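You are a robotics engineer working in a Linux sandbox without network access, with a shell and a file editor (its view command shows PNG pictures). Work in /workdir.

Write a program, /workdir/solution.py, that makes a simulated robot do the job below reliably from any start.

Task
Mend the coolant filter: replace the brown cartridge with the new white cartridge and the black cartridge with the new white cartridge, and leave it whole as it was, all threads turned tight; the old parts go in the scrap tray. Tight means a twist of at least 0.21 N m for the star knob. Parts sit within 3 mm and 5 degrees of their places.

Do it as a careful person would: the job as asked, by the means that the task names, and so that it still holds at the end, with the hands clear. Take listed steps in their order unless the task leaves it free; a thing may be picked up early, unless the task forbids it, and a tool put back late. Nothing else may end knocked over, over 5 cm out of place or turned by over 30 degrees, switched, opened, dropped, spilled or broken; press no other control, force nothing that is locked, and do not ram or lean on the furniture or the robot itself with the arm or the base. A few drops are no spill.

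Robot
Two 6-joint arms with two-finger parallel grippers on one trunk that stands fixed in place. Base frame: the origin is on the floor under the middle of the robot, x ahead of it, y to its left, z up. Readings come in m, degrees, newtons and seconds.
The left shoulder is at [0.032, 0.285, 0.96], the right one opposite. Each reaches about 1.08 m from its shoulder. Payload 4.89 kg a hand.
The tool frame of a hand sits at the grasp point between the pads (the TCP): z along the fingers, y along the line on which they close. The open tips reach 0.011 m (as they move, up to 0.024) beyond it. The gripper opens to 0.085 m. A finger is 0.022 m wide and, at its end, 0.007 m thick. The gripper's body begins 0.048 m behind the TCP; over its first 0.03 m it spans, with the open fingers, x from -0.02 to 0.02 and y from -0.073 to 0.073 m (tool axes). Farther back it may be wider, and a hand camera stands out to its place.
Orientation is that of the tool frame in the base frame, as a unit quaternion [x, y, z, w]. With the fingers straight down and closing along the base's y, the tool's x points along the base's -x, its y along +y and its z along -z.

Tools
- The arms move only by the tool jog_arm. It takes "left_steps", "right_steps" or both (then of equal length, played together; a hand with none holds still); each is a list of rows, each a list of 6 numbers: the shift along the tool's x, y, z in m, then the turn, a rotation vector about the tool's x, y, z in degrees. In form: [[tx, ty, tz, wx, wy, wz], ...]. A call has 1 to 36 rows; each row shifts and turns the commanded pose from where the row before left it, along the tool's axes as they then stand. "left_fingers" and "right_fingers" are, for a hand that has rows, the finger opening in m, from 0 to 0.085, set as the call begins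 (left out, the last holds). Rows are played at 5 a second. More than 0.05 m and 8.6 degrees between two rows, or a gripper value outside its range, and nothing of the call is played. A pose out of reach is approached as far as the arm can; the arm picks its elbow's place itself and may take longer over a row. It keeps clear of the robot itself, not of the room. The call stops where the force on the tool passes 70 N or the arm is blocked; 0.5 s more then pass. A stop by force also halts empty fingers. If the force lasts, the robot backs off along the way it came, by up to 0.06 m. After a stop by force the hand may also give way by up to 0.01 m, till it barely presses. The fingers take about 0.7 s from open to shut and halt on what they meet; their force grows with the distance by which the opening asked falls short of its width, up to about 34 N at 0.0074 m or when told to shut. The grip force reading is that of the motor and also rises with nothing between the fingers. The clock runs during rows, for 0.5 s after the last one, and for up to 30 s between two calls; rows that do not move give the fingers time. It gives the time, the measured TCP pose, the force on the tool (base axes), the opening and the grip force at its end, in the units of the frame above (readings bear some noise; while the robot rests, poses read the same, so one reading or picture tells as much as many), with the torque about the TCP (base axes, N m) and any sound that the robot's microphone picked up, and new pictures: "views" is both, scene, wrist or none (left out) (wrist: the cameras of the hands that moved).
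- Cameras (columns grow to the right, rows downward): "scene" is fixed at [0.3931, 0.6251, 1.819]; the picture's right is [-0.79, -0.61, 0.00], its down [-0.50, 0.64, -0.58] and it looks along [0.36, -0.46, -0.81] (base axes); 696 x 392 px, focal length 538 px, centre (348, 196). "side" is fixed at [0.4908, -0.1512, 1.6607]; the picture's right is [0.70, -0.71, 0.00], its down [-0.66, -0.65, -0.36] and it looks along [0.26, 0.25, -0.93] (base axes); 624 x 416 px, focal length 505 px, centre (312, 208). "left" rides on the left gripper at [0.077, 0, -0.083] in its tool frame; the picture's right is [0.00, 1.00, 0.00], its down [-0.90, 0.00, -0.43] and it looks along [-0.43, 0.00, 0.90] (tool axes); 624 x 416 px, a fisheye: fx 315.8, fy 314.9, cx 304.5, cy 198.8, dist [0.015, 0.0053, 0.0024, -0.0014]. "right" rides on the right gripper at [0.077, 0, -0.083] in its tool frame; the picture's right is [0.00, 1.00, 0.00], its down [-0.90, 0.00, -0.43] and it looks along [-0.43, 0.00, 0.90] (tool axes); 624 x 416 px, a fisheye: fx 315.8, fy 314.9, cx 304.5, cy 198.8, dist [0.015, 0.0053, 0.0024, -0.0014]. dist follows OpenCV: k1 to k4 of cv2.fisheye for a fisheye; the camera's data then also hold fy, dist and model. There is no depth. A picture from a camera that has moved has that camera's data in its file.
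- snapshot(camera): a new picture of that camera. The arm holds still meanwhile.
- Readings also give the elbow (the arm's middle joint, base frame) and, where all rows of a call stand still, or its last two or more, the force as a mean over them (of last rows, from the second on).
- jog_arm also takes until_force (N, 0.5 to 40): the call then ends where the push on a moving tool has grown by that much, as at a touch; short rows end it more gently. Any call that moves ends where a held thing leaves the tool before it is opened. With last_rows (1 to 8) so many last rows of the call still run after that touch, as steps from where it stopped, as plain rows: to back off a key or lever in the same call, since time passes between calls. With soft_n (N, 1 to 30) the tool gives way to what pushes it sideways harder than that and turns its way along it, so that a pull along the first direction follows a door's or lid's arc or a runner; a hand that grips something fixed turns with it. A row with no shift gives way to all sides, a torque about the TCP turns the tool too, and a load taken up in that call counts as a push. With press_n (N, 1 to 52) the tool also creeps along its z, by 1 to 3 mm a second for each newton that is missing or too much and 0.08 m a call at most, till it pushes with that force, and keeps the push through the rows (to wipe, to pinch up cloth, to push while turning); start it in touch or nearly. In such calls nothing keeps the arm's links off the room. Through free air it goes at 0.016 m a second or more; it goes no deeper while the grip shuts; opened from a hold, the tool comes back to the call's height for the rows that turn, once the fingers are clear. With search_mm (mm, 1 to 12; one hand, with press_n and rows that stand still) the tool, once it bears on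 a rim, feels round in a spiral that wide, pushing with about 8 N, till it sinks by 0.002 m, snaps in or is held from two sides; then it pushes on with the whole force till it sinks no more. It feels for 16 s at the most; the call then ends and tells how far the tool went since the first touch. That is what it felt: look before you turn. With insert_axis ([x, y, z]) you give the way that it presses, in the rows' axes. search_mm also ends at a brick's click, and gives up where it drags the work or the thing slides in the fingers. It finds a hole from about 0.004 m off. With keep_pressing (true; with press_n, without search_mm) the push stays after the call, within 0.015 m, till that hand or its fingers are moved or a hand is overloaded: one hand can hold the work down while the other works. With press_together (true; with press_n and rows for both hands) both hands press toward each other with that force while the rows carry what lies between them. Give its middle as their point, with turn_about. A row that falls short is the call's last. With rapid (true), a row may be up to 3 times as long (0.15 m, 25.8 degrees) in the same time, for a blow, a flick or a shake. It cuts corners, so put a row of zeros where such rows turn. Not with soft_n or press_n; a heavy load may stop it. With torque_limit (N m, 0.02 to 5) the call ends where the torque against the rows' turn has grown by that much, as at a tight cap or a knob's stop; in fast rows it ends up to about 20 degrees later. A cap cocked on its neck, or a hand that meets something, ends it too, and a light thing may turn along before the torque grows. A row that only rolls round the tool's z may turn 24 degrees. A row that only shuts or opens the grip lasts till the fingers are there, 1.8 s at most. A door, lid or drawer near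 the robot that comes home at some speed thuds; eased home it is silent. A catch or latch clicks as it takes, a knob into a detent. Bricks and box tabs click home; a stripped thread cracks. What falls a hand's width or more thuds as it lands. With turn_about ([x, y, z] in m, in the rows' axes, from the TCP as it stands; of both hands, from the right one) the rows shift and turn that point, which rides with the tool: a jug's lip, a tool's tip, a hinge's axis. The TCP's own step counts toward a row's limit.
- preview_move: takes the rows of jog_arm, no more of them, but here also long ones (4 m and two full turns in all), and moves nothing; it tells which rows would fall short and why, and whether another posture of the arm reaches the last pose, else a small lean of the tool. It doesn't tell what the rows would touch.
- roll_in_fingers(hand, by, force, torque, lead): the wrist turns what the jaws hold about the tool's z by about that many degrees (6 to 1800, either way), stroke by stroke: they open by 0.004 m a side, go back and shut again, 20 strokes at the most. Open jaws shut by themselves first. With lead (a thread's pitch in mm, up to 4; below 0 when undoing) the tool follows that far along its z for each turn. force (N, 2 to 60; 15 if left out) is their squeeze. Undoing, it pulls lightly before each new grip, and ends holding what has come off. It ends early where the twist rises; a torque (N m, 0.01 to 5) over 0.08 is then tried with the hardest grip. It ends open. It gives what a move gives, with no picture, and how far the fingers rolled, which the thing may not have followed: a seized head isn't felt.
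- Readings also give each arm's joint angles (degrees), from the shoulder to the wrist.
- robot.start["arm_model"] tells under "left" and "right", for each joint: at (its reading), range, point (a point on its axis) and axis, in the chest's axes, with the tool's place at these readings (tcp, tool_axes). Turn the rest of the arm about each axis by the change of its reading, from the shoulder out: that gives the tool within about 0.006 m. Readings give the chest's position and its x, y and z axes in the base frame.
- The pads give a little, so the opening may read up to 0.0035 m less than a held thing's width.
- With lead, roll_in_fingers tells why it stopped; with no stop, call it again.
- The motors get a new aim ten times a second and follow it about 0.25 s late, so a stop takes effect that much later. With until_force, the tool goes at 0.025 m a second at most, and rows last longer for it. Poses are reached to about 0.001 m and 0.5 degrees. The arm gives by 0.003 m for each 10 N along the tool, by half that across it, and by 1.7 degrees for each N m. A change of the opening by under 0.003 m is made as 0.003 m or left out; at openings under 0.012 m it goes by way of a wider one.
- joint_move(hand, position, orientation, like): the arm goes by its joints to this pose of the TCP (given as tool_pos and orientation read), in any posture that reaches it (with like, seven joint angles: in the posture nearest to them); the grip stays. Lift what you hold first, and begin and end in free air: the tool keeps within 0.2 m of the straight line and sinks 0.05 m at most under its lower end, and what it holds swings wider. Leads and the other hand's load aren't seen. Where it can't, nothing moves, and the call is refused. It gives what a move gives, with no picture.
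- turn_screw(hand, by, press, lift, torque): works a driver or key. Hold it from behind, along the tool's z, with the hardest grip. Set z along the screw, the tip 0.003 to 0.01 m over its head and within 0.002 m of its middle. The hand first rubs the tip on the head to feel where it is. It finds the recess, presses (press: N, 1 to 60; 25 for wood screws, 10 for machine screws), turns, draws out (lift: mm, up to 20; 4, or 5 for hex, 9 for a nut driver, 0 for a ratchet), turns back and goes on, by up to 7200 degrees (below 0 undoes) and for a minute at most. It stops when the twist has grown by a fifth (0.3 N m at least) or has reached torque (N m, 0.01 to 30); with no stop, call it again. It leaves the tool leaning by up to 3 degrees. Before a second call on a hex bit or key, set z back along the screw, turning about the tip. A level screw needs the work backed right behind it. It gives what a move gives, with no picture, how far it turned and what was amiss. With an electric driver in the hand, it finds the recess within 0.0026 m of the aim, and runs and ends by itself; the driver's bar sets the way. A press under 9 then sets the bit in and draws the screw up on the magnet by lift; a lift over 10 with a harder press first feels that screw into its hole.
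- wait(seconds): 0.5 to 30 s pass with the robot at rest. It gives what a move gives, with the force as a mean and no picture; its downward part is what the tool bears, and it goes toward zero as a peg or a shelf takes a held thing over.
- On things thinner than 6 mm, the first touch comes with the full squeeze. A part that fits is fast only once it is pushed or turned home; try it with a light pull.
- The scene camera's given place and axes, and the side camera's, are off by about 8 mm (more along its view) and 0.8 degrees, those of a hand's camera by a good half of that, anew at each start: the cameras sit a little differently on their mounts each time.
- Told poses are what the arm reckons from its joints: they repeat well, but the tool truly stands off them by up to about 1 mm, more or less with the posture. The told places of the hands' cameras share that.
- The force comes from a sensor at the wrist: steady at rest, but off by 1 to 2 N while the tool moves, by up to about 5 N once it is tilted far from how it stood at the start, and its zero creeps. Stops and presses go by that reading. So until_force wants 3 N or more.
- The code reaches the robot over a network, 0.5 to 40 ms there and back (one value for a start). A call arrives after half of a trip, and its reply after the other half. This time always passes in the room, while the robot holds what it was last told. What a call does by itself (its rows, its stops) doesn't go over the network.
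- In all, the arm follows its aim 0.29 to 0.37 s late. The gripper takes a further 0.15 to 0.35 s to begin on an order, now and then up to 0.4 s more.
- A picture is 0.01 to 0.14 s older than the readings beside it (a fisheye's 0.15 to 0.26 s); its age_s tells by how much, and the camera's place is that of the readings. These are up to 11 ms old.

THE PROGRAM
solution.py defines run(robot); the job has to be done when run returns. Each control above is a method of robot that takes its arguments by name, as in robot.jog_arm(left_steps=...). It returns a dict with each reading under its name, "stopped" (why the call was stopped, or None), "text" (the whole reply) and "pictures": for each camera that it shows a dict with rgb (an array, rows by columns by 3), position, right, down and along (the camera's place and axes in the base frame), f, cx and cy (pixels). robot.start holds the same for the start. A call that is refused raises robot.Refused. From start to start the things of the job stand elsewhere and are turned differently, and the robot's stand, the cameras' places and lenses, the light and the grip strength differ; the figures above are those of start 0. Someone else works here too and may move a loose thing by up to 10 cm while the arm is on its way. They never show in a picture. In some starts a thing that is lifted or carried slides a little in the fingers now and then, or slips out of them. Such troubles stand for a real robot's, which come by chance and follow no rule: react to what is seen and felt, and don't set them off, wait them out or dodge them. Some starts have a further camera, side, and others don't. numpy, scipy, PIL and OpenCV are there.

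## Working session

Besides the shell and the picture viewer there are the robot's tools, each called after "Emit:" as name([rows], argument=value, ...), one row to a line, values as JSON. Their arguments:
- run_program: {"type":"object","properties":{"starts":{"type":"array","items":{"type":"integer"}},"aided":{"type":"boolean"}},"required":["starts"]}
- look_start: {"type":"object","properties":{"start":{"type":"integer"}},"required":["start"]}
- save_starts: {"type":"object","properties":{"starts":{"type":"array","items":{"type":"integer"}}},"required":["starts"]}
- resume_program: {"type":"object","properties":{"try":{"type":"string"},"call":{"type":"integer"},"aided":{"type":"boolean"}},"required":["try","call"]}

Start 0 reads:
t: 0.0
left_tool_pos: [0.5281, 0.1882, 1.0708]
left_orientation: [0.0, 1.0, 0.0, 0.0]
left_force: [0.0, 0.0, 0.0]
left_ft_torque: [0.0, 0.0, 0.0]
left_gripper_width: 0.0852
left_gripper_force: 0.1
left_joint angles: [11.5, 2.7, 0.0, 97.9, 100.5, 90.0, 11.5]
left_elbow: [0.0778, 0.4089, 1.385]
right_tool_pos: [0.6371, -0.2771, 1.0388]
right_orientation: [0.0, 1.0, 0.0, 0.0]
right_force: [0.0, 0.0, 0.0]
right_ft_torque: [0.0, 0.0, 0.0]
right_gripper_width: 0.0852
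right_gripper_force: 0.1
right_joint angles: [0.9, 13.4, 0.0, 90.3, 103.6, 90.0, 0.9]
right_elbow: [0.1581, -0.411, 1.3731]
chest position: [-0.0001, -0.0, 0.9599]
chest axes: [[1.0, 0.0, 0.0], [0.0, 1.0, 0.0], [0.0, 0.0, 1.0]]
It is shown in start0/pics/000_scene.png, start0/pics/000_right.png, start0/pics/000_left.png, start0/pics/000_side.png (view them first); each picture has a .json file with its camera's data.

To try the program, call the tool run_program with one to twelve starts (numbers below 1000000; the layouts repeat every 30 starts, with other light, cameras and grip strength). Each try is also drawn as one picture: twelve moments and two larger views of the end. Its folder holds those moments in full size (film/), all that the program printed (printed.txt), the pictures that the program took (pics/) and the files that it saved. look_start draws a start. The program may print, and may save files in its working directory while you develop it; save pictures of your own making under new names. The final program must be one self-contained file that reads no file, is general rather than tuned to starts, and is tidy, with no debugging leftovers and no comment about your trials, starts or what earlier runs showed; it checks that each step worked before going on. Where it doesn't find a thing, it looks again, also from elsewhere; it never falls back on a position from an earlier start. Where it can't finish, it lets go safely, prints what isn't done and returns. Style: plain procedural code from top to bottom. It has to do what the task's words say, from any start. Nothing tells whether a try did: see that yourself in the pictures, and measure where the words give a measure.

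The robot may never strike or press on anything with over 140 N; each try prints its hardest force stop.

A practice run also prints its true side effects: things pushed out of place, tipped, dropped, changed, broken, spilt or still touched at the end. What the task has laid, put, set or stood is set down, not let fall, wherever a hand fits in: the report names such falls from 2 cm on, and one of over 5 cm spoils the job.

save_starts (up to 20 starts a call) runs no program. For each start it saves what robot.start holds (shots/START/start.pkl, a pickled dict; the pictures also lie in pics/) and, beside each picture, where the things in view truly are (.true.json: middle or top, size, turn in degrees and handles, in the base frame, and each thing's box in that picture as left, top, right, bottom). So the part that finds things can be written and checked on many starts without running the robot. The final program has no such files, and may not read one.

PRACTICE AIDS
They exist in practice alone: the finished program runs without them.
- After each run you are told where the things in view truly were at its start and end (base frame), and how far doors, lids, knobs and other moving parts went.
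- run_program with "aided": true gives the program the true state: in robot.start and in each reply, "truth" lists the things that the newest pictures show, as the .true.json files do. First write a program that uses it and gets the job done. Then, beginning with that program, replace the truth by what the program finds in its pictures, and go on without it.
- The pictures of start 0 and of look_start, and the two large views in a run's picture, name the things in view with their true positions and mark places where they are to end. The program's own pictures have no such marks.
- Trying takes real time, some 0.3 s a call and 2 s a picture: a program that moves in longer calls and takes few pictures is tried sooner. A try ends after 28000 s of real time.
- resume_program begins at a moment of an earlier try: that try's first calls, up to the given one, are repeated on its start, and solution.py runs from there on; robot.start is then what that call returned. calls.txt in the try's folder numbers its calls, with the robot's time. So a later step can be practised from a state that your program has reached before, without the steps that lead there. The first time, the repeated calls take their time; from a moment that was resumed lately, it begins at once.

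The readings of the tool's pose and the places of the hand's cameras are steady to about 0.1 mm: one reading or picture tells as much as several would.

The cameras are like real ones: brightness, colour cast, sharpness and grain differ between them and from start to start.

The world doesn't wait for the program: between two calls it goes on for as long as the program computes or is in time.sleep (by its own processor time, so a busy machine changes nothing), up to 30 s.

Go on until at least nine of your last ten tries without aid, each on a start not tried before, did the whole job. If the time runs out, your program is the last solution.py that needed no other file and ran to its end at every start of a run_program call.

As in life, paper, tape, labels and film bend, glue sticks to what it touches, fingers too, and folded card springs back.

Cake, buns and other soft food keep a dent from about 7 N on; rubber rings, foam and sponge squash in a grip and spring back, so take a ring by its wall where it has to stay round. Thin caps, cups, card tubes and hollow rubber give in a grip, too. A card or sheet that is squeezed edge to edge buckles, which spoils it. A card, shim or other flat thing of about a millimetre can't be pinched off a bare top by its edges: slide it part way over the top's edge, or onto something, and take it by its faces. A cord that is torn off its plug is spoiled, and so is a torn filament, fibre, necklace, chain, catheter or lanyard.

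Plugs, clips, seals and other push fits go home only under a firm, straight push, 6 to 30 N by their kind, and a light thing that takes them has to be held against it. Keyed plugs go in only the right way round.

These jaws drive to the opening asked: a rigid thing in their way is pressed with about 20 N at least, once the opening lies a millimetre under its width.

```bash
cd /workdir; ls -laR . | head -60; for f in start0/pics/*.json; do echo $f; cat $f; echo; done
```

```text
.:
total 16
drwxr-xr-x  4 agent agent 4096 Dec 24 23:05 .
drwxr-xr-x 22 root  root  4096 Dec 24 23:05 ..
drwxr-xr-x  2 agent agent 4096 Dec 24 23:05 pics
drwxr-xr-x  3 agent agent 4096 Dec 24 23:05 start0

./pics:
total 8
drwxr-xr-x 2 agent agent 4096 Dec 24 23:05 .
drwxr-xr-x 4 agent agent 4096 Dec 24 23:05 ..

./start0:
total 12
drwxr-xr-x 3 agent agent 4096 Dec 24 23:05 .
drwxr-xr-x 4 agent agent 4096 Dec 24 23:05 ..
drwxr-xr-x 2 agent agent 4096 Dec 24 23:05 pics

./start0/pics:
total 1596
drwxr-xr-x 2 agent agent   4096 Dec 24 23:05 .
drwxr-xr-x 3 agent agent   4096 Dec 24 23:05 ..
-rw-r--r-- 1 agent agent    266 Jan  1  1970 000_left.json
-rw-r--r-- 1 agent agent 400851 Jan  1  1970 000_left.png
-rw-r--r-- 1 agent agent    267 Jan  1  1970 000_right.json
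-rw-r--r-- 1 agent agent 366060 Jan  1  1970 000_right.png
-rw-r--r-- 1 agent agent    197 Jan  1  1970 000_scene.json
-rw-r--r-- 1 agent agent 456036 Jan  1  1970 000_scene.png
-rw-r--r-- 1 agent agent    199 Jan  1  1970 000_side.json
-rw-r--r-- 1 agent agent 379627 Jan  1  1970 000_side.png
start0/pics/000_left.json
{"position": [0.4517, 0.1867, 1.1534], "right": [-0.0014, 1.0, 0.0003], "down": [0.9029, 0.0012, 0.43], "along": [0.43, 0.0009, -0.9029], "f": 315.8, "cx": 304.5, "cy": 198.8, "fy": 314.9, "dist": [0.015, 0.0053, 0.0024, -0.0014], "model": "fisheye", "age_s": 0.238}
start0/pics/000_right.json
{"position": [0.5597, -0.2773, 1.1217], "right": [-0.0007, 1.0, 0.0007], "down": [0.9028, 0.0004, 0.43], "along": [0.43, 0.0009, -0.9028], "f": 315.8, "cx": 304.5, "cy": 198.8, "fy": 314.9, "dist": [0.015, 0.0053, 0.0024, -0.0014], "model": "fisheye", "age_s": 0.161}
start0/pics/000_scene.json
{"position": [0.3931, 0.6251, 1.819], "right": [-0.791, -0.6118, 0.0], "down": [-0.4967, 0.6422, -0.5838], "along": [0.3571, -0.4618, -0.8119], "f": 538.5, "cx": 348.0, "cy": 196.0, "age_s": 0.032}
start0/pics/000_side.json
{"position": [0.4908, -0.1512, 1.6607], "right": [0.7008, -0.7134, 0.0], "down": [-0.6649, -0.6532, -0.3623], "along": [0.2585, 0.2539, -0.9321], "f": 505.0, "cx": 312.0, "cy": 208.0, "age_s": 0.043}
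```

View /workdir/start0/pics/000_scene.png

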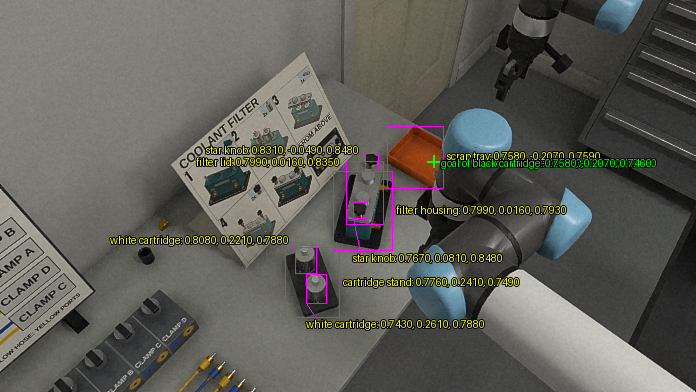

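View /workdir/start0/pics/000_side.png

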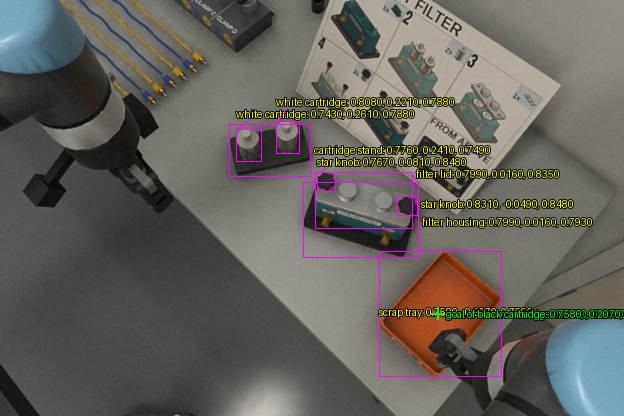

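View /workdir/start0/pics/000_left.png

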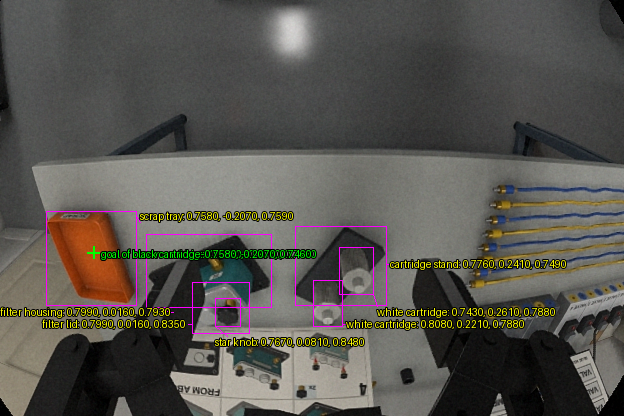

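View /workdir/start0/pics/000_right.png

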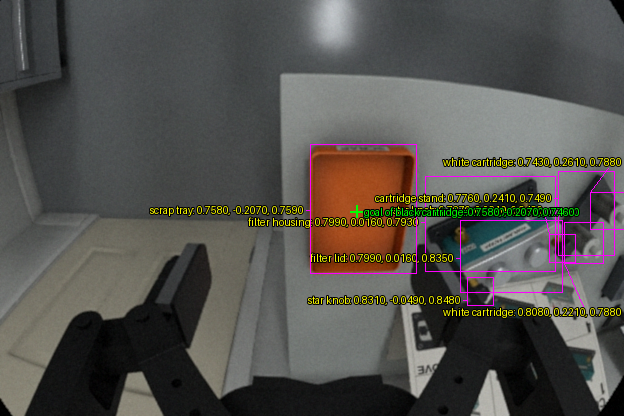

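Emit:
save_starts(starts=[0,1,2,3,4,5,6,7,8,9,10,11,12,13,14,15,16,17,18,19])

```text
shots/0: start.pkl, pics/000_scene.true.json, pics/000_right.true.json, pics/000_left.true.json, pics/000_side.true.json
shots/1: start.pkl, pics/000_scene.true.json, pics/000_right.true.json, pics/000_left.true.json, pics/000_side.true.json
shots/2: start.pkl, pics/000_scene.true.json, pics/000_right.true.json, pics/000_left.true.json, pics/000_side.true.json
shots/3: start.pkl, pics/000_scene.true.json, pics/000_right.true.json, pics/000_left.true.json, pics/000_side.true.json
shots/4: start.pkl, pics/000_scene.true.json, pics/000_right.true.json, pics/000_left.true.json, pics/000_side.true.json
shots/5: start.pkl, pics/000_scene.true.json, pics/000_right.true.json, pics/000_left.true.json, pics/000_side.true.json
shots/6: start.pkl, pics/000_scene.true.json, pics/000_right.true.json, pics/000_left.true.json, pics/000_side.true.json
shots/7: start.pkl, pics/000_scene.true.json, pics/000_right.true.json, pics/000_left.true.json, pics/000_side.true.json
shots/8: start.pkl, pics/000_scene.true.json, pics/000_right.true.json, pics/000_left.true.json, pics/000_side.true.json
shots/9: start.pkl, pics/000_scene.true.json, pics/000_right.true.json, pics/000_left.true.json, pics/000_side.true.json
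shots/10: start.pkl, pics/000_scene.true.json, pics/000_right.true.json, pics/000_left.true.json, pics/000_side.true.json
shots/11: start.pkl, pics/000_scene.true.json, pics/000_right.true.json, pics/000_left.true.json, pics/000_side.true.json
shots/12: start.pkl, pics/000_scene.true.json, pics/000_right.true.json, pics/000_left.true.json, pics/000_side.true.json
shots/13: start.pkl, pics/000_scene.true.json, pics/000_right.true.json, pics/000_left.true.json, pics/000_side.true.json
shots/14: start.pkl, pics/000_scene.true.json, pics/000_right.true.json, pics/000_left.true.json, pics/000_side.true.json
shots/15: start.pkl, pics/000_scene.true.json, pics/000_right.true.json, pics/000_left.true.json, pics/000_side.true.json
shots/16: start.pkl, pics/000_scene.true.json, pics/000_right.true.json, pics/000_left.true.json, pics/000_side.true.json
shots/17: start.pkl, pics/000_scene.true.json, pics/000_right.true.json, pics/000_left.true.json, pics/000_side.true.json
shots/18: start.pkl, pics/000_scene.true.json, pics/000_right.true.json, pics/000_left.true.json, pics/000_side.true.json
shots/19: start.pkl, pics/000_scene.true.json, pics/000_right.true.json, pics/000_left.true.json, pics/000_side.true.json
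```

```bash
cd /workdir; ls -R shots | head -40; nproc; free -g; python3 -c "import cv2, scipy, numpy; print(cv2.__version__, scipy.__version__, numpy.__version__)"; pip list 2>/dev/null
```

```text
shots:
0
1
10
11
12
13
14
15
16
17
18
19
2
3
4
5
6
7
8
9

shots/0:
pics
start.pkl

shots/0/pics:
000_left.json
000_left.png
000_left.true.json
000_right.json
000_right.png
000_right.true.json
000_scene.json
000_scene.png
000_scene.true.json
000_side.json
000_side.png
000_side.true.json

2
               total        used        free      shared  buff/cache   available
Mem:               3           0           3           0           0           3
Swap:              0           0           0
4.12.0 1.16.1 2.3.5
```

Emit:
save_starts(starts=[20,21,22,23,24,25,26,27,28,29])

```text
shots/20: start.pkl, pics/000_scene.true.json, pics/000_right.true.json, pics/000_left.true.json, pics/000_side.true.json
shots/21: start.pkl, pics/000_scene.true.json, pics/000_right.true.json, pics/000_left.true.json, pics/000_side.true.json
shots/22: start.pkl, pics/000_scene.true.json, pics/000_right.true.json, pics/000_left.true.json, pics/000_side.true.json
shots/23: start.pkl, pics/000_scene.true.json, pics/000_right.true.json, pics/000_left.true.json, pics/000_side.true.json
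shots/24: start.pkl, pics/000_scene.true.json, pics/000_right.true.json, pics/000_left.true.json, pics/000_side.true.json
shots/25: start.pkl, pics/000_scene.true.json, pics/000_right.true.json, pics/000_left.true.json, pics/000_side.true.json
shots/26: start.pkl, pics/000_scene.true.json, pics/000_right.true.json, pics/000_left.true.json, pics/000_side.true.json
shots/27: start.pkl, pics/000_scene.true.json, pics/000_right.true.json, pics/000_left.true.json, pics/000_side.true.json
shots/28: start.pkl, pics/000_scene.true.json, pics/000_right.true.json, pics/000_left.true.json, pics/000_side.true.json
shots/29: start.pkl, pics/000_scene.true.json, pics/000_right.true.json, pics/000_left.true.json, pics/000_side.true.json
```

```bash
cd /workdir; cat shots/0/pics/000_scene.true.json; echo; python3 -c "
import pickle
d=pickle.load(open('shots/0/start.pkl','rb'))
for k,v in d.items():
    if k=='pictures':
        for c,p in v.items(): print(c,{a:(b if a!='rgb' else b.shape) for a,b in p.items()})
    else: print(k,v)
"
```

```text
{"time_s": 0.0, "things": [{"name": "filter housing", "centre": [0.799, 0.016, 0.793], "size": [0.2, 0.11, 0.107], "yaw": -64.0, "tilt": 0, "foot_top_z": [0.74, 0.846], "box": [333, 171, 392, 250]}, {"name": "white cartridge", "centre": [0.743, 0.261, 0.788], "size": [0.042, 0.042, 0.082], "yaw": -122.0, "tilt": 0, "foot_top_z": [0.747, 0.829], "box": [306, 274, 326, 303]}, {"name": "white cartridge", "centre": [0.808, 0.221, 0.788], "size": [0.042, 0.042, 0.082], "yaw": -122.0, "tilt": 0, "foot_top_z": [0.747, 0.829], "box": [295, 245, 316, 273]}, {"name": "filter lid", "centre": [0.799, 0.016, 0.835], "size": [0.17, 0.058, 0.026], "yaw": -64.0, "tilt": 0, "foot_top_z": [0.822, 0.848], "box": [346, 161, 383, 224]}, {"name": "star knob", "centre":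 [0.767, 0.081, 0.848], "size": [0.032, 0.028, 0.031], "yaw": -64.0, "tilt": 0, "foot_top_z": [0.832, 0.863], "box": [353, 202, 367, 218]}, {"name": "star knob", "centre": [0.831, -0.049, 0.848], "size": [0.032, 0.028, 0.031], "yaw": -64.0, "tilt": 0, "foot_top_z": [0.832, 0.863], "box": [365, 153, 378, 169]}, {"name": "scrap tray", "top": [0.758, -0.207, 0.746], "size": [0.124, 0.174], "yaw": -89.0}, {"name": "scrap tray", "centre": [0.758, -0.207, 0.759], "size": [0.13, 0.18, 0.038], "yaw": -89.0, "tilt": 0, "foot_top_z": [0.74, 0.777], "box": [387, 126, 443, 188]}, {"name": "cartridge stand", "centre": [0.776, 0.241, 0.749], "size": [0.08, 0.15, 0.018], "yaw": -122.0, "tilt": 0, "foot_top_z": [0.74, 0.758], "box": [285, 247, 339, 317]}]}
stopped None
text t: 0.0
left_tool_pos: [0.5281, 0.1882, 1.0708]
left_orientation: [0.0, 1.0, 0.0, 0.0]
left_force: [0.0, 0.0, 0.0]
left_ft_torque: [0.0, 0.0, 0.0]
left_gripper_width: 0.0852
left_gripper_force: 0.1
left_joint angles: [11.5, 2.7, 0.0, 97.9, 100.5, 90.0, 11.5]
left_elbow: [0.0778, 0.4089, 1.385]
right_tool_pos: [0.6371, -0.2771, 1.0388]
right_orientation: [0.0, 1.0, 0.0, 0.0]
right_force: [0.0, 0.0, 0.0]
right_ft_torque: [0.0, 0.0, 0.0]
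right_gripper_width: 0.0852
right_gripper_force: 0.1
right_joint angles: [0.9, 13.4, 0.0, 90.3, 103.6, 90.0, 0.9]
right_elbow: [0.1581, -0.411, 1.3731]
chest position: [-0.0001, -0.0, 0.9599]
chest axes: [[1.0, 0.0, 0.0], [0.0, 1.0, 0.0], [0.0, 0.0, 1.0]]
t 0.0
left_tool_pos [0.5281, 0.1882, 1.0708]
left_orientation [0.0, 1.0, 0.0, 0.0]
left_force [0.0, 0.0, 0.0]
left_ft_torque [0.0, 0.0, 0.0]
left_gripper_width 0.0852
left_gripper_force 0.1
left_joint angles [11.5, 2.7, 0.0, 97.9, 100.5, 90.0, 11.5]
left_elbow [0.0778, 0.4089, 1.385]
right_tool_pos [0.6371, -0.2771, 1.0388]
right_orientation [0.0, 1.0, 0.0, 0.0]
right_force [0.0, 0.0, 0.0]
right_ft_torque [0.0, 0.0, 0.0]
right_gripper_width 0.0852
right_gripper_force 0.1
right_joint angles [0.9, 13.4, 0.0, 90.3, 103.6, 90.0, 0.9]
right_elbow [0.1581, -0.411, 1.3731]
chest position [-0.0001, -0.0, 0.9599]
chest axes [[1.0, 0.0, 0.0], [0.0, 1.0, 0.0], [0.0, 0.0, 1.0]]
scene {'position': array([0.3931, 0.6251, 1.819 ]), 'right': array([-0.791 , -0.6118,  0.    ]), 'down': array([-0.4967,  0.6422, -0.5838]), 'along': array([ 0.3571, -0.4618, -0.8119]), 'f': 538.5, 'cx': 348.0, 'cy': 196.0, 'age_s': 0.032, 'rgb': (392, 696, 3)}
right {'position': array([ 0.5597, -0.2773,  1.1217]), 'right': array([-7.e-04,  1.e+00,  7.e-04]), 'down': array([9.028e-01, 4.000e-04, 4.300e-01]), 'along': array([ 4.300e-01,  9.000e-04, -9.028e-01]), 'f': 315.8, 'cx': 304.5, 'cy': 198.8, 'fy': 314.9, 'dist': array([ 0.015 ,  0.0053,  0.0024, -0.0014]), 'model': 'fisheye', 'age_s': 0.161, 'rgb': (416, 624, 3)}
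left {'position': array([0.4517, 0.1867, 1.1534]), 'right': array([-1.4e-03,  1.0e+00,  3.0e-04]), 'down': array([0.9029, 0.0012, 0.43  ]), 'along': array([ 4.300e-01,  9.000e-04, -9.029e-01]), 'f': 315.8, 'cx': 304.5, 'cy': 198.8, 'fy': 314.9, 'dist': array([ 0.015 ,  0.0053,  0.0024, -0.0014]), 'model': 'fisheye', 'age_s': 0.238, 'rgb': (416, 624, 3)}
side {'position': array([ 0.4908, -0.1512,  1.6607]), 'right': array([ 0.7008, -0.7134,  0.    ]), 'down': array([-0.6649, -0.6532, -0.3623]), 'along': array([ 0.2585,  0.2539, -0.9321]), 'f': 505.0, 'cx': 312.0, 'cy': 208.0, 'age_s': 0.043, 'rgb': (416, 624, 3)}
arm_model {'left': {'at': [11.48, 2.67, 0.0, 97.86, 100.49, 89.98, 11.51], 'range': [[-170.0, 170.0], [-95.0, 112.0], [0.0, 0.0], [2.0, 164.0], [-66.0, 273.0], [-170.0, 170.0], [-175.0, 175.0]], 'point': [[0.06, 0.42, 0.0], [0.0325, 0.2848, 0.0], [0.0325, 0.2848, 0.0], [0.078, 0.4092, 0.4245], [0.4557, 0.3325, 0.3529], [0.4304, 0.208, 0.3529], [0.5283, 0.1881, 0.2529]], 'axis': [[0.0, 0.0, -1.0], [0.199, 0.98, 0.0], [0.0, 0.0, 0.0], [0.199, 0.98, 0.0], [-0.199, -0.98, 0.0], [0.98, -0.199, -0.0006], [0.0007, 0.0002, 1.0]], 'slides': [False, False, False, False, False, False, False], 'tcp': [0.5283, 0.1881, 0.1108], 'tool_axes': [[-1.0, -0.0004, 0.0007], [-0.0004, 1.0, -0.0002], [-0.0007, -0.0002, -1.0]]}, 'right': {'at': [0.89, 13.4, 0.0, 90.26, 103.62, 90.0, 0.9], 'range': [[-170.0, 170.0], [-95.0, 112.0], [0.0, 0.0], [2.0, 164.0], [-66.0, 273.0], [-170.0, 170.0], [-175.0, 175.0]], 'point': [[0.06, -0.42, 0.0], [0.0579, -0.282, 0.0], [0.0579, -0.282, 0.0], [0.1584, -0.4115, 0.4134], [0.5392, -0.4056, 0.3209], [0.5373, -0.2786, 0.3209], [0.6372, -0.277, 0.2208]], 'axis': [[0.0, 0.0, 1.0], [-0.0155, 0.9999, 0.0], [0.0, 0.0, 0.0], [-0.0155, 0.9999, 0.0], [0.0155, -0.9999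, 0.0], [-0.9999, -0.0155, 0.0006], [-0.0006, 0.0001, -1.0]], 'slides': [False, False, False, False, False, False, False], 'tcp': [0.6371, -0.277, 0.0788], 'tool_axes': [[-1.0, 0.0002, 0.0006], [0.0002, 1.0, 0.0001], [-0.0006, 0.0001, -1.0]]}}
```

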